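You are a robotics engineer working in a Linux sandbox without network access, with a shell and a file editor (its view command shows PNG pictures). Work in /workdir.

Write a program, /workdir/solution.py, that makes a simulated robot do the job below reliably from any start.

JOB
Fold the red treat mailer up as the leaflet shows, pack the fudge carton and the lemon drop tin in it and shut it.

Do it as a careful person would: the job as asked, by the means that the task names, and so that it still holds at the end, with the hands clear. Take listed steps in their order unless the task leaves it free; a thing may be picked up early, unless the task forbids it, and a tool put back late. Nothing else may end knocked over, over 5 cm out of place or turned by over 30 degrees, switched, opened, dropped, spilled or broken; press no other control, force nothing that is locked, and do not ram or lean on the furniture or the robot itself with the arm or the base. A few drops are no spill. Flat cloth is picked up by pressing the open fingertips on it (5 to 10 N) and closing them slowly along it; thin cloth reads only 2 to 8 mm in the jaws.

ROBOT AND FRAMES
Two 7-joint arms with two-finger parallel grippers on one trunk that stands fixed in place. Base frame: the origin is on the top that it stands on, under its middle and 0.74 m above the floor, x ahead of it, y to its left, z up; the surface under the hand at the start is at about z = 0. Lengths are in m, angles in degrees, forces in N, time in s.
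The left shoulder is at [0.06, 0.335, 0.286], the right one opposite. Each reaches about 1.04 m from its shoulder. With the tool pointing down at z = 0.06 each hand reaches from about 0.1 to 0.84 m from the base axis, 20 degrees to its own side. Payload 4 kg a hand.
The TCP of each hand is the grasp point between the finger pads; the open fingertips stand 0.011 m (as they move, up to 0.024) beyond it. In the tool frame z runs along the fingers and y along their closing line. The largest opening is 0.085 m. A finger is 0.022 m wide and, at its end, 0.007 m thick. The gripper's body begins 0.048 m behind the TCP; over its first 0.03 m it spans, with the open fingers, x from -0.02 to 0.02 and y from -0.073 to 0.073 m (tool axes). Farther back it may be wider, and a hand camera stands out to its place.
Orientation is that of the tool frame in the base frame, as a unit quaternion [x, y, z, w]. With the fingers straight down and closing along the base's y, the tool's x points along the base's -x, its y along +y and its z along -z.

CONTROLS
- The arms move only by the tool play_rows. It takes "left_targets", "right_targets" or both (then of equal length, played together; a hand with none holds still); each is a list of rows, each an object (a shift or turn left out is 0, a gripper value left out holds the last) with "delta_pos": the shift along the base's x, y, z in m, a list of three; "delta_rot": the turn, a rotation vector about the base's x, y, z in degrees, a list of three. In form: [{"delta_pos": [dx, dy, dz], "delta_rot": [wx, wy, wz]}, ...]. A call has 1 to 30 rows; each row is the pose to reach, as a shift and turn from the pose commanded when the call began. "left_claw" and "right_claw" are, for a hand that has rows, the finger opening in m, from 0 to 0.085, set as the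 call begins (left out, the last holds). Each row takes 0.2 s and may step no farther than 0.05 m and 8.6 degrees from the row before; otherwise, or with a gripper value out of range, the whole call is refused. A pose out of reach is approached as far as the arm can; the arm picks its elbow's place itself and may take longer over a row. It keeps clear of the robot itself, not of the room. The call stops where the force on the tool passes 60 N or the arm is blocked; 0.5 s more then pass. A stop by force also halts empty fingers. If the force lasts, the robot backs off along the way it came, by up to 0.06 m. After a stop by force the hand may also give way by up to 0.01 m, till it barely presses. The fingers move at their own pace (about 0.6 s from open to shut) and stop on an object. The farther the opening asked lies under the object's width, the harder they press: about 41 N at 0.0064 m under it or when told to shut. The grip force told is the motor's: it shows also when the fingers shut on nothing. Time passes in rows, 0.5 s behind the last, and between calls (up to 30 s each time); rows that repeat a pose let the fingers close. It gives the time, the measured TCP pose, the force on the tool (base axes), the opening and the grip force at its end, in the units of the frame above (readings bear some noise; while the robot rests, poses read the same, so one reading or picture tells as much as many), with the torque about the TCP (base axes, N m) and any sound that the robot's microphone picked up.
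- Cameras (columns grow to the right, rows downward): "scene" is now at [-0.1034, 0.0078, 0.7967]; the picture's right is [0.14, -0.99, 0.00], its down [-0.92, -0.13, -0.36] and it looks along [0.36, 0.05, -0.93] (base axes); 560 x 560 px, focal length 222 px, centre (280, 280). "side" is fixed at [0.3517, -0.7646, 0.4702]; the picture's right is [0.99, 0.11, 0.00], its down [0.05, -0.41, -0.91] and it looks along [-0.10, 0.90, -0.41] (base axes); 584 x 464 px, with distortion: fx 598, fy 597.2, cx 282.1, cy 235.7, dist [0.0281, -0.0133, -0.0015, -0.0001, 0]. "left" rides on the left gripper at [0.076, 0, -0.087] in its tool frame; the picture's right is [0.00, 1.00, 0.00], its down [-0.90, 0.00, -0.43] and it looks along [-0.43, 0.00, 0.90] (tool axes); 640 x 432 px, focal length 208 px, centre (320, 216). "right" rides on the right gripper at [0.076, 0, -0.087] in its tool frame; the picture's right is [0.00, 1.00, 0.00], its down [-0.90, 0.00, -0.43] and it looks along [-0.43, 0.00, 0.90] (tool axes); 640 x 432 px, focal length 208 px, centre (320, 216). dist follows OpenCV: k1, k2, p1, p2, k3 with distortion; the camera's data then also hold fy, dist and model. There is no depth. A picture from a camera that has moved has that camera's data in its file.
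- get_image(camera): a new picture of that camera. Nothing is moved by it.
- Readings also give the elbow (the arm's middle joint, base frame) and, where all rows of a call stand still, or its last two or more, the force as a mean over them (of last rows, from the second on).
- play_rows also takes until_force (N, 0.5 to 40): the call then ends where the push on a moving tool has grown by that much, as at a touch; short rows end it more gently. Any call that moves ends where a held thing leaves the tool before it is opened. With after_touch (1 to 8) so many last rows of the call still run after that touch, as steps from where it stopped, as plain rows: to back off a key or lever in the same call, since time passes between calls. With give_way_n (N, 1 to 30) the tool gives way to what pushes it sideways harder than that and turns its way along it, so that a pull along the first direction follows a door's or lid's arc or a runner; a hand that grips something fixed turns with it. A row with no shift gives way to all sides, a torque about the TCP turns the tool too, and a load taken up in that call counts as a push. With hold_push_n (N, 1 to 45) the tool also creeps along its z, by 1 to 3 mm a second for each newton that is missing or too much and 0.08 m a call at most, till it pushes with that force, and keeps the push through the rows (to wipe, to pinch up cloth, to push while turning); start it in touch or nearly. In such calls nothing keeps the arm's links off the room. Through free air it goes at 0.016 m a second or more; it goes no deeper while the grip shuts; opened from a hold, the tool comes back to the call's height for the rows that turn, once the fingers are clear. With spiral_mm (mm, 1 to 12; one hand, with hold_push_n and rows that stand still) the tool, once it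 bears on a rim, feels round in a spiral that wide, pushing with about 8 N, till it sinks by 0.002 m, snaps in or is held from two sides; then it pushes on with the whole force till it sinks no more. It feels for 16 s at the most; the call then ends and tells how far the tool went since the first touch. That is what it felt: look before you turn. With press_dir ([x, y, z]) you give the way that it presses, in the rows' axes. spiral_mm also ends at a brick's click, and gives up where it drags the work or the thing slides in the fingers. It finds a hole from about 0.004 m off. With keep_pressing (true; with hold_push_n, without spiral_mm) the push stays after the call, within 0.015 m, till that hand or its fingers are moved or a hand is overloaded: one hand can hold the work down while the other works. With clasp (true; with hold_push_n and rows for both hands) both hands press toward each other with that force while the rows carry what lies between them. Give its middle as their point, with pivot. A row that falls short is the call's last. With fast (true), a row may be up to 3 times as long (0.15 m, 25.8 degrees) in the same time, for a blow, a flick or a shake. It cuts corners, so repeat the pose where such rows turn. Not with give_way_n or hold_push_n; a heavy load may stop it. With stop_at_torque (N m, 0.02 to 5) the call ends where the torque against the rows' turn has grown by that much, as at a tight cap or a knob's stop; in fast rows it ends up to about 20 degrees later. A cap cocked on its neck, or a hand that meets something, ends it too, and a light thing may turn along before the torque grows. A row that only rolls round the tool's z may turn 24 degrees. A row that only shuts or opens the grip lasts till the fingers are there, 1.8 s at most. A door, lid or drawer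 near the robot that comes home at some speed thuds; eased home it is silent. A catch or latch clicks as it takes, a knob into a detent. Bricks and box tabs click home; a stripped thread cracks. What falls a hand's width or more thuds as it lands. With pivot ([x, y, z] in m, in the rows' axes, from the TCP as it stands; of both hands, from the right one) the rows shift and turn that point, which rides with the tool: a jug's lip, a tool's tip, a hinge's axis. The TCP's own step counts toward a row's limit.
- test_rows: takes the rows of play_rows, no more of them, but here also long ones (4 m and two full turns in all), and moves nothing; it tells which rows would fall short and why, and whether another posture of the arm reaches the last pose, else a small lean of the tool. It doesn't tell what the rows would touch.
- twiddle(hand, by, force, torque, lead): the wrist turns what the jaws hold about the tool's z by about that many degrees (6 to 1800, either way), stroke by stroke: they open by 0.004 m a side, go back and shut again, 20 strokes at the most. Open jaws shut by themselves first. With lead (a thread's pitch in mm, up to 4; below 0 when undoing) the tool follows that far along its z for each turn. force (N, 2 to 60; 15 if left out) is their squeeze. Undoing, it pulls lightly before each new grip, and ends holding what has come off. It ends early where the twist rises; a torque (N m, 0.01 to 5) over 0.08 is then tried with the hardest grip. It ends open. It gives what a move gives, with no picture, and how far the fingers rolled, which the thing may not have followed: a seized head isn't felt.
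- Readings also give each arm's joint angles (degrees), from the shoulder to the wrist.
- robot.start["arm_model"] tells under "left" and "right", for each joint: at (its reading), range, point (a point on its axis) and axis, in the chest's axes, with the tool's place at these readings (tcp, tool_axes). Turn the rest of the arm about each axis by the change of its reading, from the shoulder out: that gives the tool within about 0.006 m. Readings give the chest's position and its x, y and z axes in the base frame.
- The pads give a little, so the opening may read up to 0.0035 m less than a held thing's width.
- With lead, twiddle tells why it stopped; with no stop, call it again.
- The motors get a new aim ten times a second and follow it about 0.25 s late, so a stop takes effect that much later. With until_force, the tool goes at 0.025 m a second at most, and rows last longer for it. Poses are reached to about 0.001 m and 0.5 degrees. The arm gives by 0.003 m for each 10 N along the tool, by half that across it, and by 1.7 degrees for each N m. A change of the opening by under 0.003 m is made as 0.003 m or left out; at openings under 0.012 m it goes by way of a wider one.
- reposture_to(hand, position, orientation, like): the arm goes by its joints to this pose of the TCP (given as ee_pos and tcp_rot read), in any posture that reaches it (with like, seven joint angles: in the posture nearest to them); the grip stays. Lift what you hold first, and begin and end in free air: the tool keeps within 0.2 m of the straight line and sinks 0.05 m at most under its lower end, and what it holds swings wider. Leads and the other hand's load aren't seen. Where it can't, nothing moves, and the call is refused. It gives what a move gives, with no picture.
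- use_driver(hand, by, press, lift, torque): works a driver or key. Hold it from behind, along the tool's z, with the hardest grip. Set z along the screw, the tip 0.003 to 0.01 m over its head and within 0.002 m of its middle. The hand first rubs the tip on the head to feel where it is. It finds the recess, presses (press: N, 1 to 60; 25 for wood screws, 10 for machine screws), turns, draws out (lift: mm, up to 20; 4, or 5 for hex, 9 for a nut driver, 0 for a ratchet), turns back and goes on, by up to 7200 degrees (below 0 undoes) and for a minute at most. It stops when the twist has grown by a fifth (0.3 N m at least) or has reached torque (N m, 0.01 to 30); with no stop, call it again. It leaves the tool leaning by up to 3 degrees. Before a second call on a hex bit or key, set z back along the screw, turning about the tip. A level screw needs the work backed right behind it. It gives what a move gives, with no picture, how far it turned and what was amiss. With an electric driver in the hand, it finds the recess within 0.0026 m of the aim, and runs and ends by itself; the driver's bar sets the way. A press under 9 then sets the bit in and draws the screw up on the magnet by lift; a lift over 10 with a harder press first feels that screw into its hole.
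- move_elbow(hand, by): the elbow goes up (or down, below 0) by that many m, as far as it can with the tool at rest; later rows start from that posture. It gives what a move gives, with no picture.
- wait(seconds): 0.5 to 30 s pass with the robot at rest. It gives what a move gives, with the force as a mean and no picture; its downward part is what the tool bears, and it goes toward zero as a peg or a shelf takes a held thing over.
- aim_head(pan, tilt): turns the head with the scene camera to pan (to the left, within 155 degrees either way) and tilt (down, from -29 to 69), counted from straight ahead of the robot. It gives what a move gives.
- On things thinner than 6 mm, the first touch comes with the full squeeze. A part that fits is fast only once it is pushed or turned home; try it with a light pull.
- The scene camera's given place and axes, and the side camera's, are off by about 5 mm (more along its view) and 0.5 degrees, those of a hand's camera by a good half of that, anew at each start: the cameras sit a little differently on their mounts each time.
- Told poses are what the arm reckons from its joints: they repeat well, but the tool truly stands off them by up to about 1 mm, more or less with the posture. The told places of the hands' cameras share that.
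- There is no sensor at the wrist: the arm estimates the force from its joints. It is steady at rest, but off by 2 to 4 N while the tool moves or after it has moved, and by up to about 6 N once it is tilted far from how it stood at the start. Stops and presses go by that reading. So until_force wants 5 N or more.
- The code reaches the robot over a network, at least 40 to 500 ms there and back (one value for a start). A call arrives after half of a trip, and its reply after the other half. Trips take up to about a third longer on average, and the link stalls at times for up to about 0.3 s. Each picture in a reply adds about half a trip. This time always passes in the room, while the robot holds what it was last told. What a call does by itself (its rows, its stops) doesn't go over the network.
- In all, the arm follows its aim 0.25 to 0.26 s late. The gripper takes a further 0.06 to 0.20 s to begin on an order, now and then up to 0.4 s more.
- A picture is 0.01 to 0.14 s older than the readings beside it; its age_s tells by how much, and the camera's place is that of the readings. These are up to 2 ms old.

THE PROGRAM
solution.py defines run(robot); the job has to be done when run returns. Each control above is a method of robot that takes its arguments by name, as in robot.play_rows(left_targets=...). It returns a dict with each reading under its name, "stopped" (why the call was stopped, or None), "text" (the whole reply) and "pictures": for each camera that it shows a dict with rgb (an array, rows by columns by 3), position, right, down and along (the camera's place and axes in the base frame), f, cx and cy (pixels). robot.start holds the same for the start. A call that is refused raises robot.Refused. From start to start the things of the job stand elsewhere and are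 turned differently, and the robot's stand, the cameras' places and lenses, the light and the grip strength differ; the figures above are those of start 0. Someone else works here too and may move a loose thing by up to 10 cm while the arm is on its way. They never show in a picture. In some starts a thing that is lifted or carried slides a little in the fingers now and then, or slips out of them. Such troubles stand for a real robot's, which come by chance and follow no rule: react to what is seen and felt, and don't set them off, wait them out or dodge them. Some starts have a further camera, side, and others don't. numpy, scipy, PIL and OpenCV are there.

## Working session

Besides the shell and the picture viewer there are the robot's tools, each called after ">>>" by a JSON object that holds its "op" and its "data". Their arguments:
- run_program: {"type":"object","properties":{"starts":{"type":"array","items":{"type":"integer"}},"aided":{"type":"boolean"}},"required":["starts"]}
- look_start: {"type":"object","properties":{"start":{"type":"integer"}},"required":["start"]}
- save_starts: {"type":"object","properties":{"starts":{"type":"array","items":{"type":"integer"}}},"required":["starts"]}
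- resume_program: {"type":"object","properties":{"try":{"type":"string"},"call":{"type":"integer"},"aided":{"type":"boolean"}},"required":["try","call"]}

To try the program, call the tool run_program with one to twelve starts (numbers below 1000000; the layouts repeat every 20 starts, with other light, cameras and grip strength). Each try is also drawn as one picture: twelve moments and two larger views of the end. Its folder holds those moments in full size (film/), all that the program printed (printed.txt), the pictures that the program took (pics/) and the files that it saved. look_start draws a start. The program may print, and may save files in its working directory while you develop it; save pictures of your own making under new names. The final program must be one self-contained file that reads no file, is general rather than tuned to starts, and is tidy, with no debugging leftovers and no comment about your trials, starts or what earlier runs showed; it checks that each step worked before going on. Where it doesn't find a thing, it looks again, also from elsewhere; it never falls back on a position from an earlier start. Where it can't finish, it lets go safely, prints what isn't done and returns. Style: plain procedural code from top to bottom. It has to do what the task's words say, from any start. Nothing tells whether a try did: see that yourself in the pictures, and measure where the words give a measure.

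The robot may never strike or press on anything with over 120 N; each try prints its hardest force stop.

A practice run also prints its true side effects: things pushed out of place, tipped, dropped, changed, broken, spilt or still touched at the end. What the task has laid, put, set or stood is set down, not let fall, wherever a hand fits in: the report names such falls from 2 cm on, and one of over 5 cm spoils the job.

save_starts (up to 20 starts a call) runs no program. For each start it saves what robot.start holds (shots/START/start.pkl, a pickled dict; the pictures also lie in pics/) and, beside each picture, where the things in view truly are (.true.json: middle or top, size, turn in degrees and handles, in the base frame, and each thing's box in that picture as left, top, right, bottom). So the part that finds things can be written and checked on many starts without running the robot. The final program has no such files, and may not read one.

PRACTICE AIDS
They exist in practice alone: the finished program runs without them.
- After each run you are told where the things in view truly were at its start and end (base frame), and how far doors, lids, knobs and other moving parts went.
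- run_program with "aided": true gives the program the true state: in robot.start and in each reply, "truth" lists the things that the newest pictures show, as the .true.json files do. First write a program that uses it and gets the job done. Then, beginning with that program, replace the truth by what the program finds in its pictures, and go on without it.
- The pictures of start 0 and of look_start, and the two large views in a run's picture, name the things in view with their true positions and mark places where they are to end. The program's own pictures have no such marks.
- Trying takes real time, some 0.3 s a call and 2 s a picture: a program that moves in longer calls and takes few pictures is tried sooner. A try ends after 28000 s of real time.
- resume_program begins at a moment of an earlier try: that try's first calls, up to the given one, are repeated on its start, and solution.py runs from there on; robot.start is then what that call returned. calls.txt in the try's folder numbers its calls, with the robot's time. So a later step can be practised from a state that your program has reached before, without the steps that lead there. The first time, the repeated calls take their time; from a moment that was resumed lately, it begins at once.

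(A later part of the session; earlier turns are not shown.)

```bash
cd /workdir && sed -n 305,350p dev/p5_fold.py; cat t3.py t.py dev/mock.py dev/vis.py
```

```text
    swing = Rotation.from_rotvec(np.r_[unit(yaw + 90), 0.0] * angle * side, degrees=True)
    return pose_from(edge + swing.apply(pose[:3] - edge), swing * orientation(pose), pose[3])


def curl_side(side):
    """Tip the box to get the fingers under that side's flap, carry the flap up and bend it in over the ears."""
    hand, holder, mark = hand_at(side), hand_at(-side), MARKS[side]

    def way(*knots):
        return [side_pose(side, *knot) for knot in knots]
    for attempt in range(3):
        move_lid(-side, 77, 84, 3)
        grip = state["pose"][holder]
        fly({hand: over(hand, side_pose(side, 236, 13, 27, 0), 50)}, jaws={hand: 0})
        go(holder, [tilted(grip, -side, angle) for angle in (3, 6, 9)], 40.0)
        go(hand, way((208, 12, 33, 0)), 60.0)
        go(holder, [tilted(grip, -side, angle) for angle in (6, 3, 1.5, 0.5, 0)], 40.0)
        go(hand, way((197, 37, 33, 0), (184, 57, 32, 0), (160, 80, 32, 3), (125, 94, 32, 10), (90, 96, 28, 16),
                     (62, 89, 20, 20)), 80.0)
        move_lid(-side, 87, 92, 3)
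        go(hand, way((48, 72, 8, 22), (45, 54, 0, 22), (48, 42, 0, 22), (54, 31, 0, 22), (60, 26, 0, 22)), 80.0, pause=4.0)
        note("curled", err(hand))
        fly({hand: way((47, 45, 0, 22), (50, 75, 8, 22), (75, 100, 18, 18), (130, 118, 18, 10))}, 110.0)
        state["folds"].update({"top" + mark: 56, "inner" + mark: 30})
        if measure_fold("outer" + mark) >= 35:
            return
        state["folds"].update({"top" + mark: 0, "inner" + mark: 0})
        fly({hand: way((236, 110, 27, 0))})
        locate()
    raise GiveUp("a side flap does not come up")


def roll_side(side):
    """Roll the inner wall over the ears and pinch it to the outer wall; gives how thick the whole wall then is."""
    hand = hand_at(side)
    fly({hand: [side_pose(side, 165, 80, 42, 4, 85), side_pose(side, 155, 32, 48, 4, 85)]}, jaws={hand: 85})
    go(hand, [side_pose(side, x, z, 48, 4, 85) for x, z in ((124, 21), (114, 28), (105, 32), (95, 34))], 70.0)
    for jaws in (77, 69, 61, 54, 48, 42, 36, 30):
        lean, aside = np.interp(jaws, [12, 42, 50], [0, 38, 48]), np.interp(jaws, [12, 50], [22, 4])
        go(hand, [side_pose(side, 95.5, 34, lean, aside, jaws)], 60.0, jaws=jaws)
    note("half", opening(hand), err(hand))

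    # The tab has to ride over the floor, which takes a pinch low down.
    go(hand, [side_pose(side, 95.5, 28, 9, 20, 30), side_pose(side, 95.5, 20, 0, 22, 30)], 40.0)
    for jaws in (24, 18, 12):
        go(hand, [side_pose(side, 95.5, 20, 0, 22, jaws)], 60.0, jaws=jaws)
from t import *
k=int(sys.argv[1]);L=layout(k);L['curl']=False
R=stage('''
ELB[0]=1;ONLY[0]="^(fw|bw|lid|tf)$"
real=note
def note(w,*v,**k):
    if w[0]=="@" or "GIVE" in w: real(w)
for hand in HANDS: set_elbow(hand,275,lookout(hand,0))
side=1 if %d in (2,4,18) else -1
if %d==18: state["shift"]=np.array([30.,60,0])
park_items(side);place_blank()
for hand in HANDS: set_elbow(hand,275,lookout(hand,0))
fold_front_wall();fold_back_wall();turn_box();fold_all_ears();fold_sides();pack_all(side);fold_wings(side);turn_to_shut(side);shut_lid(side)'''%(k,k),**L)
import sys,json,glob; sys.path.insert(0,'dev')
from sim import *
def layout(k):
    T={}
    for f in glob.glob(f'shots/{k}/pics/*.true.json'):
        for t in json.load(open(f))['things']: T[t['name']]=t
    g=lambda n:(1000*T[n]['centre'][0],1000*T[n]['centre'][1],T[n]['yaw'])
    LEAF[:]=g('mailer leaflet') if 'mailer leaflet' in T else {13:(690,-90,-90),2:(-200,-200,90),4:(-200,0,90)}.get(k,(690,200,-90))
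    return dict(box=g('red treat mailer'),items=(g('fudge carton'),g('lemon drop tin')[:2]))
if __name__=='__main__':
  k=int(sys.argv[1])
  R=stage('''
ELB[0]=1;ONLY[0]="^$"
survey();park_items(%d);shove_blank()
fold_front_wall();fold_back_wall();turn_box()'''%(1 if k in(2,4,18) else -1),**layout(k))
"""Local stand-in: floating grippers + hinged card. Same call API as the robot (no arms, no pictures)."""
import numpy as np, mujoco, cv2
from scipy.spatial.transform import Rotation as Ro
from PIL import Image
HT=1.55;LEAF=[623,0,-90]
def mir(P): return [(-x,y) for x,y in P]
def rect(x0,x1,y0,y1): return [(x0,y0),(x1,y0),(x1,y1),(x0,y1)]
EAR=[(90,54),(133,54),(137,58),(137,91),(114,105.5),(90,107)]
WING=[(82,112),(92,113.5),(103,119),(116,132),(131,154),(131,185),(82,202)]
PAN={'floor':(None,rect(-93.3,93.3,-51.4,51.4),None,None,0),
 'fw':('floor',rect(-90,90,-109.4,-51.4),(0,-51.4),(-1,0),180),
 'bw':('floor',rect(-90,90,51.4,109.4),(0,51.4),(1,0),180),
 'lid':('bw',rect(-82,82,109.4,209.1),(0,109.4),(1,0),164),
 'tf':('lid',[(-77,209.1),(77,209.1),(77,245),(71,256),(60,261),(-60,261),(-71,256),(-77,245)],(0,209.1),(1,0),154)}
for n,s in (('r',1),('l',-1)):
    f=(lambda P:P) if s>0 else mir
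    PAN[n+'be']=('bw',f(EAR),(90*s,0),(0,-s),53)
    PAN[n+'fe']=('fw',f([(x,-y) for x,y in EAR]),(90*s,0),(0,-s),53)
    PAN[n+'lw']=('lid',f(WING),(82*s,0),(0,-s),90)
    PAN[n+'ow']=('floor',f(rect(93.3,151.3,-53,53)),(93.3*s,0),(0,-s),103)
    PAN[n+'wt']=(n+'ow',f(rect(151.3,158,-49,49)),(151.3*s,0),(0,-s),98)
    PAN[n+'iw']=(n+'wt',f([(158,-48.5),(213.8,-45.5),(213.8,45.5),(158,48.5)]),(158*s,0),(0,-s),97)
def v(*a): return ' '.join('%g'%(x/1000) for x in a)
def xml(box,items,mu):
    leaf='size=".21 .002 .164" pos="%s" quat="%g %g %g %g"'%(v(*LEAF[:2],133),*np.roll(Ro.from_euler('xz',[-36,LEAF[2]],degrees=True).as_quat(),1))
    A='';
    def body(n):
        nonlocal A
        par,P,h,ax,L=PAN[n]
        A+=f'<mesh name="{n}" vertex="{" ".join(v(x,y,z) for x,y in P for z in (-HT,HT))}"/>'
        s=f'<body name="{n}"'+(f' pos="{v(box[0],box[1],HT)}" euler="0 0 {box[2]}"><freejoint name="box"/>' if par is None else f'><joint name="{n}" pos="{v(*h,0)}" axis="{ax[0]} {ax[1]} 0" range="-10 178" stiffness="{.22*L/180}" damping="{.012*L/180}" frictionloss="{.22*L/180*.14}" armature="2e-5"/>')
        (x0,y0),(x1,y1)=np.min(P,0),np.max(P,0)
        shape=f'type="box" pos="{v((x0+x1)/2,(y0+y1)/2,0)}" size="{v((x1-x0)/2,(y1-y0)/2,HT)}"' if len(P)==4 and 'iw' not in n else f'type="mesh" mesh="{n}"'
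        s+=f'<geom name="{n}" {shape} density="150" friction="{mu}" rgba=".8 .15 .12 1"/>'
        if n[1:]=='iw': s+=f'<geom name="{n}tab" type="box" pos="{v(215.3*(1 if n[0]=="r" else -1),0,0)}" size="{v(1.5,10,HT*.8)}" mass="1e-5" rgba="1 1 1 1" contype="0" conaffinity="6"/>'
        if n=='floor': s+=f'<geom name="floorin" type="box" size="{v(85.2,12,HT)}" mass="1e-5" contype="0" conaffinity="0" rgba=".8 .15 .12 1"/>'
        return s+''.join(body(c) for c in PAN if PAN[c][0]==n)+'</body>'
    B=body('floor');ACT='';EQ='';EX=''
    for n in 'rl': EX+=f'<exclude body1="{n}ow" body2="{n}iw"/><exclude body1="floor" body2="{n}iw"/><pair geom1="floorin" geom2="{n}iwtab" friction="{mu} {mu}" solref=".004 1"/>'
    for h,bit in (('left',2),('right',4)):
        c=f'contype="{bit}" conaffinity="{7-bit}" rgba=".2 .2 .2 1" mass="0.01"'
        def bx(n,x0,x1,y0,y1,h0,h1,e=''): return f'<geom name="{h}_{n}" type="box" pos="{v((x0+x1)/2,(y0+y1)/2,-(h0+h1)/2)}" size="{v(abs(x1-x0)/2,abs(y1-y0)/2,abs(h1-h0)/2)}" {c} {e}/>'
        def hull(n,P,x):
            nonlocal A
            A+=f'<mesh name="{h}_{n}" vertex="{" ".join(v(xx,y,-hh) for y,hh in P for xx in (-x,x))}"/>'
            return f'<geom name="{h}_{n}" type="mesh" mesh="{h}_{n}" {c} friction="0.6"/>'
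        B+=f'<body name="{h}_t" mocap="true"><site name="{h}_t"/></body><body name="{h}" gravcomp="1"><joint type="free" name="{h}" damping="0"/><inertial pos="0 0 0" mass="0.5" diaginertia=".004 .004 .004"/><site name="{h}"/>'
        B+=hull('palm',[(-19,49),(19,49),(39,80),(37,100),(-37,100),(-39,80)],12)+f'<geom name="{h}_cyl" type="cylinder" pos="0 0 -.2" size=".038 .1" {c}/>'
        B+=bx('back',-56,-30,-16,16,85,121)+bx('cam',63,98,-15,15,84,113)+bx('stalk',37,70,-8,8,102,122)+bx('vis',37,76,-46,46,135,166)+f'<geom name="{h}_wrist" type="sphere" pos="0 0 -.309" size=".065" {c}/>'
        for k,s in (('a',1),('b',-1)):
            m=lambda P:[(s*y,hh) for y,hh in P]
            LIM='solimplimit=".95 .99 .001" solreflimit=".005 1"'
            B+=f'<body name="{h}{k}d" gravcomp="1"><joint name="{h}{k}3" pos="{v(0,s*30.6,-83.5)}" axis="{s} 0 0" armature="5e-3" damping=".3"/>'+hull('drv'+k,m([(30,78),(60,82),(60,93),(30,89)]),7)
            B+=f'<body name="{h}{k}c" gravcomp="1"><joint name="{h}{k}4" pos="{v(0,s*62.1,-87.2)}" axis="{s} 0 0" range="-90 0" armature="1e-3" {LIM}/>'+hull('coup'+k,m([(63,37),(73,37),(68,92),(56,92),(54,80)]),17)+'</body></body>'
            B+=f'<body gravcomp="1"><joint name="{h}{k}1" pos="{v(0,s*13.2,-77.5)}" axis="{s} 0 0" armature="1e-3" range="-17 50" stiffness=".025" springref="150" damping=".002"/>'+hull('link'+k,m([(46,29),(55,36),(17,82),(9,74)]),19)
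            B+=f'<body name="{h}{k}f" gravcomp="1"><joint name="{h}{k}2" pos="{v(0,s*50.2,-33.5)}" axis="{s} 0 0" armature="1e-3" range="-55 50"/>'+bx('pad'+k,-11,11,s*42.7,s*49.7,-11,26.5,'friction="1.0" priority="1" solref="0.004 1" solimp=".95 .99 .001"')+hull('bk'+k,m([(49.7,-4.5),(54.5,-4.5),(55.5,30),(49.7,30)]),10)+hull('fol'+k,m([(47,27),(55,27),(72,34),(72,44),(47,40)]),13)+'</body></body>'
            EQ+=f'<connect body1="{h}{k}f" body2="{h}{k}c" anchor="{v(0,s*68.2,-40)}" solref=".005 1" solimp=".95 .99 .001"/>'
        EQ+=f'<joint joint1="{h}b3" joint2="{h}a3" polycoef="0 1 0 0 0" solref=".004 1" solimp=".99 .999 .001"/>'
        EX+=''.join(f'<exclude body1="{h}{k}f" body2="{h}{k}c"/>' for k in 'ab')
        B+='</body>'
        for i,kp in enumerate((5000,5000,3300,34,34,34)):
            ACT+=f'<position site="{h}" refsite="{h}_t" gear="{" ".join("1" if j==i else "0" for j in range(6))}" kp="{kp}"/>'
        ACT+=f'<position joint="{h}a3" kp="60" forcerange="-4 4"/>'
    (cx,cy,ca),(tx,ty)=items
    B+=f'<body name="carton" pos="{v(cx,cy,9)}" euler="0 0 {ca}"><freejoint/><geom name="carton" type="box" size="{v(47.5,21,9)}" mass=".06" friction="{mu}" rgba=".1 .1 .6 1"/></body><body name="tin" pos="{v(tx,ty,8.5)}"><freejoint/><geom name="tin" type="cylinder" size="{v(25.5,8.5)}" mass=".035" friction="{mu}" rgba=".9 .8 .1 1"/></body>'
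    for n in 'rl': EQ+=f'<connect name="{n}tab" body1="{n}iw" body2="floor" anchor="0 0 0" active="false" solref=".01 1"/>'
    return f'<mujoco><option timestep="0.002" integrator="implicitfast" cone="elliptic" impratio="10" noslip_iterations="4"><flag multiccd="enable"/></option><default><geom solref=".006 1" solimp=".95 .99 .001"/></default><asset>{A}</asset><worldbody><geom name="table" type="plane" size="2 2 1" friction="{mu}"/><geom name="LEAFLET" type="box" {leaf} contype="1" conaffinity="6" rgba="1 1 1 1"/><geom name="BRACKET" type="box" size=".05 .025 .02" pos=".025 0 .075" contype="1" conaffinity="6"/><geom name="POST" type="cylinder" size=".04 .045" pos="0 0 .045" contype="1" conaffinity="6" rgba="1 1 1 1"/>{B}</worldbody><contact>{EX}<pair geom1="left_pada" geom2="left_padb" solref=".004 1"/><pair geom1="right_pada" geom2="right_padb" solref=".004 1"/></contact><equality>{EQ}</equality><actuator>{ACT}</actuator></mujoco>'
import pickle
ST=pickle.load(open('shots/0/start.pkl','rb'));AM=ST['arm_model']
def fk(h,q):
    M=AM[h];R=np.eye(3);t=np.array(ST['chest position']);P=[];A=[]
    for a,z,p,ax in zip(q,M['at'],np.array(M['point']),np.array(M['axis'])):
        w=R@p+t;P.append(w);A.append(R@ax);R=R@cv2.Rodrigues(ax*np.radians(a-z))[0];t=w-R@p
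    return R@M['tcp']+t,R@np.array(M['tool_axes']).T,np.array(P),np.array(A)
def ik(h,q,p,Rg,n=3):
    for _ in range(n):
        t,R,P,A=fk(h,q);e=np.r_[p-t,cv2.Rodrigues(Rg.as_matrix()@R.T)[0].ravel()];J=np.r_[np.cross(A,t-P).T,A.T]
        q=q+np.degrees(J.T@np.linalg.solve(J@J.T+1e-5*np.eye(6),e))
    return q
class Refused(Exception): pass
class Robot:
    Refused=Refused
    def __init__(s,box=(285,-105,0),items=((200,-360,0),(400,-360)),mu=0.45,keep=0.58,iso=1.0,curl=True):
        s.m=m=mujoco.MjModel.from_xml_string(xml(box,items,mu)); s.d=d=mujoco.MjData(m)
        if not curl:
            for h in ('left','right'):
                for k in 'ab': m.joint(h+k+'4').range[0]=-.002
        s.J=[n for n in PAN if n!='floor']; s.qa=np.array([m.joint(n).qposadr[0] for n in s.J]); s.mx=np.zeros(len(s.J)); s.keep=keep; s.iso=iso
        s.elb=dict.fromkeys(AM,(999,-999,999));s.cmd={};s.w={};s.wc={};s.log=[];s.touch={};s.frames=[]
        s.q={h:np.array(ST[h+'_joint angles']) for h in AM}
        for h in ('left','right'):
            s.cmd[h]=(np.array(ST[h+'_ee_pos']),Ro.from_quat([0,1,0,0])); a=m.joint(h).qposadr[0]; d.qpos[a:a+7]=[*ST[h+'_ee_pos'],0,0,1,0]; s.w[h]=s.wc[h]=.085
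            a=m.joint(h).dofadr[0]; m.dof_damping[a:a+6]=[90,90,90,.7,.7,.7]
        s.aim=dict(s.cmd); s.tick(10); s.start=s.read()
    def save(s): return dict(arm=dict(s.q),q=s.d.qpos.copy(),t=s.d.time,sp=s.m.qpos_spring.copy(),mx=s.mx.copy(),cmd=dict(s.cmd),w=dict(s.w),eq=s.d.eq_active.copy(),ed=s.m.eq_data.copy())
    def load(s,z):
        s.q=dict(z['arm']);s.d.qpos[:]=z['q'];s.d.time=z['t'];s.m.qpos_spring[:]=z['sp'];s.mx=z['mx'].copy();s.cmd=dict(z['cmd']);s.aim=dict(s.cmd);s.w=dict(z['w']);s.wc=dict(s.w);s.d.eq_active[:]=z['eq'];s.m.eq_data[:]=z['ed'];s.tick(1);s.start=s.read()
    def ang(s): return dict(zip(s.J,np.degrees(s.d.qpos[s.qa])))
    def tick(s,n=1):
        m,d=s.m,s.d
        for _ in range(n):
            for i,h in enumerate(('left','right')):
                d.mocap_pos[i]=s.aim[h][0]; d.mocap_quat[i]=np.roll(s.aim[h][1].as_quat(),1)
                s.wc[h]+=np.clip(s.w[h]-s.wc[h],-.003,.003)
                d.ctrl[7*i+6]=np.arcsin(37/57.5)-np.arcsin((s.wc[h]*500-5.7-(2 if s.wc[h]<.001 else 0))/57.5)
            mujoco.mj_step(m,d,10)
            q=np.degrees(d.qpos[s.qa]);q0=np.degrees(m.qpos_spring[s.qa]); s.mx=np.maximum(s.mx,q)
            e=q-q0; lim=16.5+(1-s.keep)*np.where(e>0,np.maximum(q,s.mx*s.iso),s.mx*s.iso)
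            q0+=np.sign(e)*(np.maximum(abs(e)-lim,0)+np.maximum(np.minimum(abs(e),lim)-.82*lim,0)*.02/2.5); m.qpos_spring[s.qa]=np.radians(q0)
            for k,sg in (('r',1),('l',-1)):
                E=m.equality(k+'tab').id
                if not d.eq_active[E] and q[s.J.index(k+'iw')]>50:
                    b=d.body(k+'iw');f=d.body('floor');p=f.xmat.reshape(3,3).T@(b.xpos+b.xmat.reshape(3,3)@[sg*.2138,0,0]-f.xpos)
                    if abs(p[0]-sg*.0866)<.0015 and p[2]<.0036 and s.latch: m.eq_data[E][:6]=[sg*.2138,0,0,sg*.0866,0,.0031]; d.eq_active[E]=1; s.sound='a click'
            for h in s.cmd:
                for k in 'ab':
                    c=-np.degrees(d.joint(h+k+'4').qpos[0])
                    if c>3: s.touch[(h+'_'+k,'CURL')]=max(s.touch.get((h+'_'+k,'CURL'),0),c)
            for i in range(d.ncon):
                a,b=m.geom(d.contact[i].geom1).name,m.geom(d.contact[i].geom2).name
                if '_' in a+b:
                    f=np.zeros(6);mujoco.mj_contactForce(m,d,i,f);k=tuple(sorted((a,b),key=lambda n:'_' not in n))
                    if f[0]>.05 and a[:4]!=b[:4]: s.touch[k]=max(s.touch.get(k,0),f[0])
< truncated lines 198-219 >
....touch[(hand+'_swing','mm')]=1000*dev;s.cmd[hand]=s.aim[hand]=(np.array(position),Ro.from_quat(orientation));s.tick(15);return s.read()
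    def aim_head(s,**k): return s.read()
    def wait(s,seconds): s.tick(int(seconds*50)+20); return s.read()
    def play_rows(s,left_targets=None,right_targets=None,left_claw=None,right_claw=None,until_force=None,hold_push_n=None,press_dir=None,fast=False):
        T={h:t for h,t in (('left',left_targets),('right',right_targets)) if t}
        for h,w in (('left',left_claw),('right',right_claw)):
            if w is not None: assert h in T and 0<=w<=.085; s.w[h]=w
        P={h:[s.cmd[h]]+[(s.cmd[h][0]+r['delta_pos'],Ro.from_rotvec(r['delta_rot'],degrees=True)*s.cmd[h][1]) for r in T[h]] for h in T}
        n=len(next(iter(T.values()))); assert 1<=n<=30 and all(len(t)==n for t in T.values())
        for h in T:
            for a,b in zip(P[h],P[h][1:]):
                assert np.linalg.norm(a[0]-b[0])<=.05 and np.degrees((b[1]*a[1].inv()).magnitude())<=8.6,'row too long'
                w=1000*b[0]+b[1].apply([0,0,-310]);dd=np.linalg.norm(w-(60,335 if h=='left' else -335,286))
                if dd<260: k=(h+'_wrist','HOLE');s.touch[k]=max(s.touch.get(k,0),261-dd)
                if abs(w[1])>355: k=(h+'_wrist','WIDE');s.touch[k]=max(s.touch.get(k,0),abs(w[1])-354)
            P[h]+=[P[h][-1]]*3
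        off=np.zeros(3);F0={h:s.force(h) for h in T};stop=None
        for i in range(n+3):
            k=10 if not until_force else max(10,int(max(np.linalg.norm(P[h][i+1][0]-P[h][i][0]) for h in T)/.0005))
            for j in range(k):
                for h in T:
                    (p0,R0),(p1,R1)=P[h][i:i+2];t=(j+1)/k
                    if hold_push_n: off+=np.array(press_dir)*np.clip((hold_push_n+s.force(h)@press_dir)*.002,-.016,.016)*.02
                    s.aim[h]=(p0+(p1-p0)*t+off,Ro.from_rotvec((R1*R0.inv()).as_rotvec()*t)*R0)
                s.tick()
                for h in T:
                    if np.linalg.norm(s.force(h))>60: stop='force'
                    if until_force and np.linalg.norm(s.force(h)-F0[h])>until_force: stop='touch'
                if stop: break
            for h in T:
                s.q[h]=q=ik(h,s.q[h],*s.aim[h]);e=abs(fk(h,q)[2][3][1])*1000;lo,hi=np.array(AM[h]['range']).T;o=np.maximum(lo+3-q,q-hi+3)
                e=fk(h,q)[2][3][1]*(1000 if h=='left' else -1000);s.elb[h]=(min(s.elb[h][0],e),max(s.elb[h][1],e),min(s.elb[h][2],q[5]))
                pass
                if o.max()>0: k=(h+'_q%d'%(o.argmax()+1),'LIMIT');s.touch[k]=max(s.touch.get(k,0),o.max()+1)
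            if stop: break
            if s.film and i%s.film==s.film-1: s.snap()
        for h in s.cmd: s.cmd[h]=s.aim[h]=(s.pose(h)[0],s.aim[h][1]) if stop else s.aim[h]
        s.tick(10); return s.read(stop)
    film=0; view=(-90,15)
    def snap(s,label=''):
        m,d=s.m,s.d;f=d.body('floor');M=f.xmat.reshape(3,3);yaw=np.arctan2(M[1,0],M[0,0]);az,el=np.radians(s.view[:2]);az+=yaw
        e=np.array([np.cos(az)*np.cos(el),np.sin(az)*np.cos(el),np.sin(el)]);r=np.array([-np.sin(az),np.cos(az),0]);u=np.cross(e,r);sc=s.view[2] if len(s.view)>2 else 1.0
        c=np.array([*f.xpos[:2],.085/sc])+(M@np.array(s.view[3])/1000 if len(s.view)>3 else 0);im=np.full((260,380,3),235,np.uint8);L=[]
        for g in range(4,m.ngeom):
            t=m.geom_type[g];z=m.geom_size[g]
            if t==7: i=m.geom_dataid[g];V=m.mesh_vert[m.mesh_vertadr[i]:m.mesh_vertadr[i]+m.mesh_vertnum[i]]
            elif t==6: V=np.array([(a,b,k) for a in(-1,1) for b in(-1,1) for k in(-1,1)])*z
            elif t==5: V=np.array([(z[0]*np.cos(a),z[0]*np.sin(a),k*z[1]) for a in np.arange(12)*np.pi/6 for k in(-1,1)])
            else: continue
            V=V@d.geom_xmat[g].reshape(3,3).T+d.geom_xpos[g]-c;n=m.geom(g).name
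            L.append(((V@e).mean()-(n=='floor'),cv2.convexHull((16*np.c_[190+V@r*1000*sc,130-V@u*1000*sc]).astype(np.int32)),(90,140,220) if n.startswith('left_') else (90,200,120) if n.startswith('right_') else tuple(int(255*x) for x in m.geom_rgba[g][:3])))
        for _,H,col in sorted(L,key=lambda a:a[0]):
            o=im.copy();cv2.fillConvexPoly(o,H,col,16,4);im=cv2.addWeighted(o,.55,im,.45,0);cv2.polylines(im,[H],True,(0,0,0),1,16,4)
        cv2.putText(im,'%.1f %s'%(d.time,label),(3,12),0,.42,(0,0,0));s.frames.append(im)
    def sheet(s,n=12,cols=4,last=0):
        F=[s.frames[i] for i in np.unique(np.linspace(0,len(s.frames)-1,n).astype(int))];F+=[F[0]*0]*(-len(F)%cols)
        Image.fromarray(np.vstack([np.hstack(F[i:i+cols]) for i in range(0,len(F),cols)])).save('v.png')
import sys,glob,json,time,os; sys.path.insert(0,'dev')
import numpy as np,cv2
from ortho import load
from PIL import Image
G={}
for f in sorted(glob.glob('dev/p[0-9]_*.py')): exec(compile(open(f).read(),f,'exec'),G)
globals().update(G)
def reset(): state['mounts']={c:np.zeros(6) for c in('scene','left','right')}
def V(f):
    v=as_view(f[:-4].split('_')[-1],load(f));v['file']=f;return v
def truth(*fs):
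    T={}
    for f in fs:
        g=f[:-4]+'.true.json'
        if os.path.exists(g):
            for t in json.load(open(g))['things']: T[t['name']]=t
    return T
def tp(T,n):
    t=T[{'mailer':'red treat mailer','carton':'fudge carton','tin':'lemon drop tin'}[n]];return np.array([1000*t['centre'][0],1000*t['centre'][1],t['yaw']])
def draw(v,thing,pose,folds,zoom=2):
    im=cv2.resize(v['rgb'].astype(np.uint8),None,fx=zoom,fy=zoom,interpolation=cv2.INTER_CUBIC)
    sh=sheets(thing,pose,folds);O=[project(v,p) for p in faces(v,sh)];P=np.vstack(O)
    for o in O: cv2.polylines(im,[np.round(16*((o+.5)*zoom-.5)).astype(np.int32)],True,(0,255,255),1,16,4)
    f,n,a,_=edges(thing,v,sh,2.5)
    for p,m in zip(P[f],(P[f]*n).sum(1)-a): cv2.circle(im,tuple(np.round((p+.5)*zoom).astype(int)),2,(0,255,0) if abs(m)<1.2 else (255,0,255),-1)
    return im
np.set_printoptions(precision=1,suppress=True,linewidth=200)
reset()
NAMES={'fw':'front','bw':'back','lid':'lid','tf':'tuck'}
for a,m in(('r','+'),('l','-')): NAMES.update({a+'fe':'front ear'+m,a+'be':'back ear'+m,a+'lw':'wing'+m,a+'ow':'outer'+m,a+'wt':'top'+m,a+'iw':'inner'+m})
_S={"front wall": "fw", "back wall": "bw", "lid": "lid", "tuck flap": "tf"}
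def checkpoints(run):
    L=[json.loads(l) for l in open(f'runs/{run}/looks.jsonl')];P=sorted(f for f in glob.glob(f'runs/{run}/pics/*.png') if '/000_' not in f)
    assert len(L)==len(P),(len(L),len(P))
    out=[];last=None
    for l,f in zip(L,P):
        assert f.endswith(l['camera']+'.png')
        if l['tag']!=last or l['camera']=='scene': out.append(dict(tag=l['tag'],files=[],T={},F={},box=np.array(l['box']),folds=l['folds'],mounts=l['mounts']))
        last=l['tag'];c=out[-1];c['files'].append(f)
        for t in l['truth'] or []:
            c['T'][t['name']]=t;n=t['name'].replace('red treat mailer ','')
            if 'now' in t: c['F'][NAMES[_S.get(n,''.join(w[0] for w in n.split()))]]=t['now']
    return [c for c in out if c['tag']]
def use(c):
    state['mounts']={k:np.array(v) for k,v in c['mounts'].items()};return [V(f) for f in c['files']]
```

```bash
cd /workdir && ls dev_backup_2150 | head -30; grep -n "def bear_down" -A12 dev_backup_2150/p5_fold.py; grep -n "def let_lid_go" -A10 dev_backup_2150/p5_fold.py;  grep -n "def hold_lid" -A14 dev_backup_2150/p5_fold.py; grep -n "def fold_sides" -A30 dev_backup_2150/p5_fold.py; cat dev/sim.py; sed -n 118,142p dev/mock.py | cut -c1-260
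```

```text
curled.pkl
curled2.pkl
dbg.py
e1.py
e2.py
e3.py
ears.pkl
g.py
lib.py
lid.pkl
mock.py
mont.py
ortho.py
p0_core.py
p1_arm.py
p2_see.py
p3_items.py
p4_place.py
p5_fold.py
p6_shut.py
packed.pkl
roll1.pkl
sides.pkl
sim.py
top.py
tucked.pkl
vis.py
walls.pkl
wing1.pkl
winged.pkl
228:def bear_down(side, wall, lid, grip=CORNER, by=3.0):
229-    """Bring wall and held lid to these angles, and by the lid press the box onto the table."""
230-    pose = lid_grip(side, wall, lid, 0, grip)
231-    pose[:3] += np.r_[max(wall - lid, 0) / 12 * unit(state["box"][2] + 90), -by]
232-    go(hand_at(side), [pose], 45.0)
233-    note("borne", err(hand_at(side)))
234-
235-
236-def roll_side(side):
237-    """Roll the inner wall over the ears and pinch it to the outer wall until its tab clicks."""
238-    hand = hand_at(side)
239-    fly({hand: [side_pose(side, 165, 80, 42, 4, 85), side_pose(side, 155, 32, 48, 4, 85)]}, jaws={hand: 85})
240-    go(hand, [side_pose(side, x, z, 48, 4, 85) for x, z in ((124, 21), (114, 28), (105, 32), (95, 34))], 70.0)
275:def let_lid_go(side, wall, lid, grip=CORNER):
276-    hand = hand_at(side)
277-    go(hand, [lid_grip(side, wall, lid, 0, grip)], 30.0)
278-    set_jaws(hand, 40 if grip == CORNER else 85)
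279-    away = [at(hand, (180 * side, 10, 180), 90 - 90 * side, (25 * side, 0))] if grip == CORNER else []
280-    fly({hand: [lid_grip(side, wall, lid, 75, grip)] + away})
281-
282-
283-def fold_sides():
284-    set_jaws("right", 8)
285-    set_jaws("right", 40, 0.2)
218:def hold_lid(side, wall, lid, grip=CORNER):
219-    """Take the lid with that end's hand."""
220-    hand = hand_at(side)
221-    fly({hand: [at(hand, (165 * side, 10, 180), 90 - 90 * side, (30 * side, 0)), lid_grip(side, wall, lid, 75, grip)]},
222-        jaws={hand: 70 if grip == CORNER else 85})
223-    go(hand, [lid_grip(side, wall, lid, 0, grip)], 100.0)
224-    set_jaws(hand, 0, 0.6)
225-    note("lid gripped", opening(hand), err(hand))
226-
227-
228-def bear_down(side, wall, lid, grip=CORNER, by=3.0):
229-    """Bring wall and held lid to these angles, and by the lid press the box onto the table."""
230-    pose = lid_grip(side, wall, lid, 0, grip)
231-    pose[:3] += np.r_[max(wall - lid, 0) / 12 * unit(state["box"][2] + 90), -by]
232-    go(hand_at(side), [pose], 45.0)
283:def fold_sides():
284-    set_jaws("right", 8)
285-    set_jaws("right", 40, 0.2)
286-    fly({"right": [wall_grip(-1, z=85)]})
287-    locate("before sides")
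288-    hold_lid(-1, 77, 82)
289-    bear_down(-1, 77, 84)
290-    curl_side(1)
291-    hold_lid(1, 87, 92)
292-    let_lid_go(-1, 87, 90)
293-    slide_box(1, SIDES_POSE + (0, 30, 0))
294-    bear_down(1, 77, 84)
295-    curl_side(-1)
296-    roll_side(-1)
297-    seat_side(-1)
298-    finish_sides()
299-
300-
301-def hold_side(side, y=-4.0, z=30.0, aside=22.0):
302-    """Pinch a finished side wall."""
303-    hand = hand_at(side)
304-    fly({hand: [side_pose(side, 90, 80, 0, aside, y=y - 10), side_pose(side, 90, z, 0, aside, y=y)]}, 120.0, jaws={hand: 28})
305-    set_jaws(hand, 0)
306-
307-
308-def let_side_go(side):
309-    hand = hand_at(side)
310-    set_jaws(hand, 26, 0.2)
311-    fly({hand: [raised(state["pose"][hand], 55)]})
312-
313-
import sys,pickle,time,glob; sys.path.insert(0,'dev')
from mock import *
def program():
    G={}
    for f in sorted(glob.glob('dev/p[0-9]_*.py'))+['dev/dbg.py']: exec(compile(open(f).read(),f,'exec'),G)
    return G
def stage(code,load=None,save=None,film=0,view=None,n=12,**k):
    G=program();R=Robot(**k);R.film=film
    if view: R.view=view
    if load:
        z=pickle.load(open(f'dev/{load}.pkl','rb'));R.load(z[0])
    G['begin'](R);G['R']=R;G['true_box']()
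    if load: G['state'].update(z[1])
    t=time.time()
    try: exec(code,G)
    except G['GiveUp'] as e: G['note']('GIVEUP '+str(e))
    if save: pickle.dump((R.save(),{k:v for k,v in G['state'].items() if k not in('robot','reading')}),open(f'dev/{save}.pkl','wb'))
    if R.frames: R.sheet(n)
    print('real %.0f s'%(time.time()-t)); return R
                    if c>3: s.touch[(h+'_'+k,'CURL')]=max(s.touch.get((h+'_'+k,'CURL'),0),c)
            for i in range(d.ncon):
                a,b=m.geom(d.contact[i].geom1).name,m.geom(d.contact[i].geom2).name
                if '_' in a+b:
                    f=np.zeros(6);mujoco.mj_contactForce(m,d,i,f);k=tuple(sorted((a,b),key=lambda n:'_' not in n))
                    if f[0]>.05 and a[:4]!=b[:4]: s.touch[k]=max(s.touch.get(k,0),f[0])
    sound=None; latch=True; elb={'left':(999,-999,999),'right':(999,-999,999)}
    def pose(s,h): b=s.d.body(h); return b.xpos.copy(),Ro.from_quat(np.roll(b.xquat,-1))
    def force(s,h):
        i=7*(h=='right'); return -s.aim[h][1].apply(s.d.actuator_force[i:i+3])
    def read(s,stopped=None):
        r=dict(stopped=stopped,time_s=s.d.time,text='sound: '+s.sound if s.sound else '',pictures={},truth=s.truth()); s.sound=None
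        for h in s.cmd:
            p,R=s.pose(h); a=s.d.joint(h+'a3').qpos[0]
            r.update({h+'_ee_pos':list(p),h+'_tcp_rot':list(R.as_quat()),h+'_force':list(s.force(h)),h+'_gripper_width':max(0,(57.5*np.sin(np.arcsin(37/57.5)-a)+5.7)/500),h+'_grasp_force':abs(s.d.actuator_force[7*(h=='right')+6])*10,h+'_elbow':list(fk(h,s.q[h]
        r.update({k:ST[k] for k in ('arm_model','chest axes','chest position')})
        return r
    def truth(s):
        T=[]
        for n,b in (('red treat mailer','floor'),('fudge carton','carton'),('lemon drop tin','tin')):
            b=s.d.body(b);M=b.xmat.reshape(3,3);T.append(dict(name=n,centre=list(np.round(b.xpos,4)),yaw=round(np.degrees(np.arctan2(M[1,0],M[0,0])),1),tilt=round(np.degrees(np.arccos(min(1,M[2,2]))))))
        return T+[dict(name=n,now=a) for n,a in s.ang().items()]
    def get_image(s,camera): return dict(stopped=None,text='',pictures={},truth=s.truth())
    def reposture_to(s,hand,position,orientation,like):
        q0=s.q[hand];q1=s.q[hand]=ik(hand,np.array(like),np.array(position),Ro.from_quat(orientation));n=int(25+abs(q1-q0).max()*2.5);p0=s.aim[hand][0];dev=0
```

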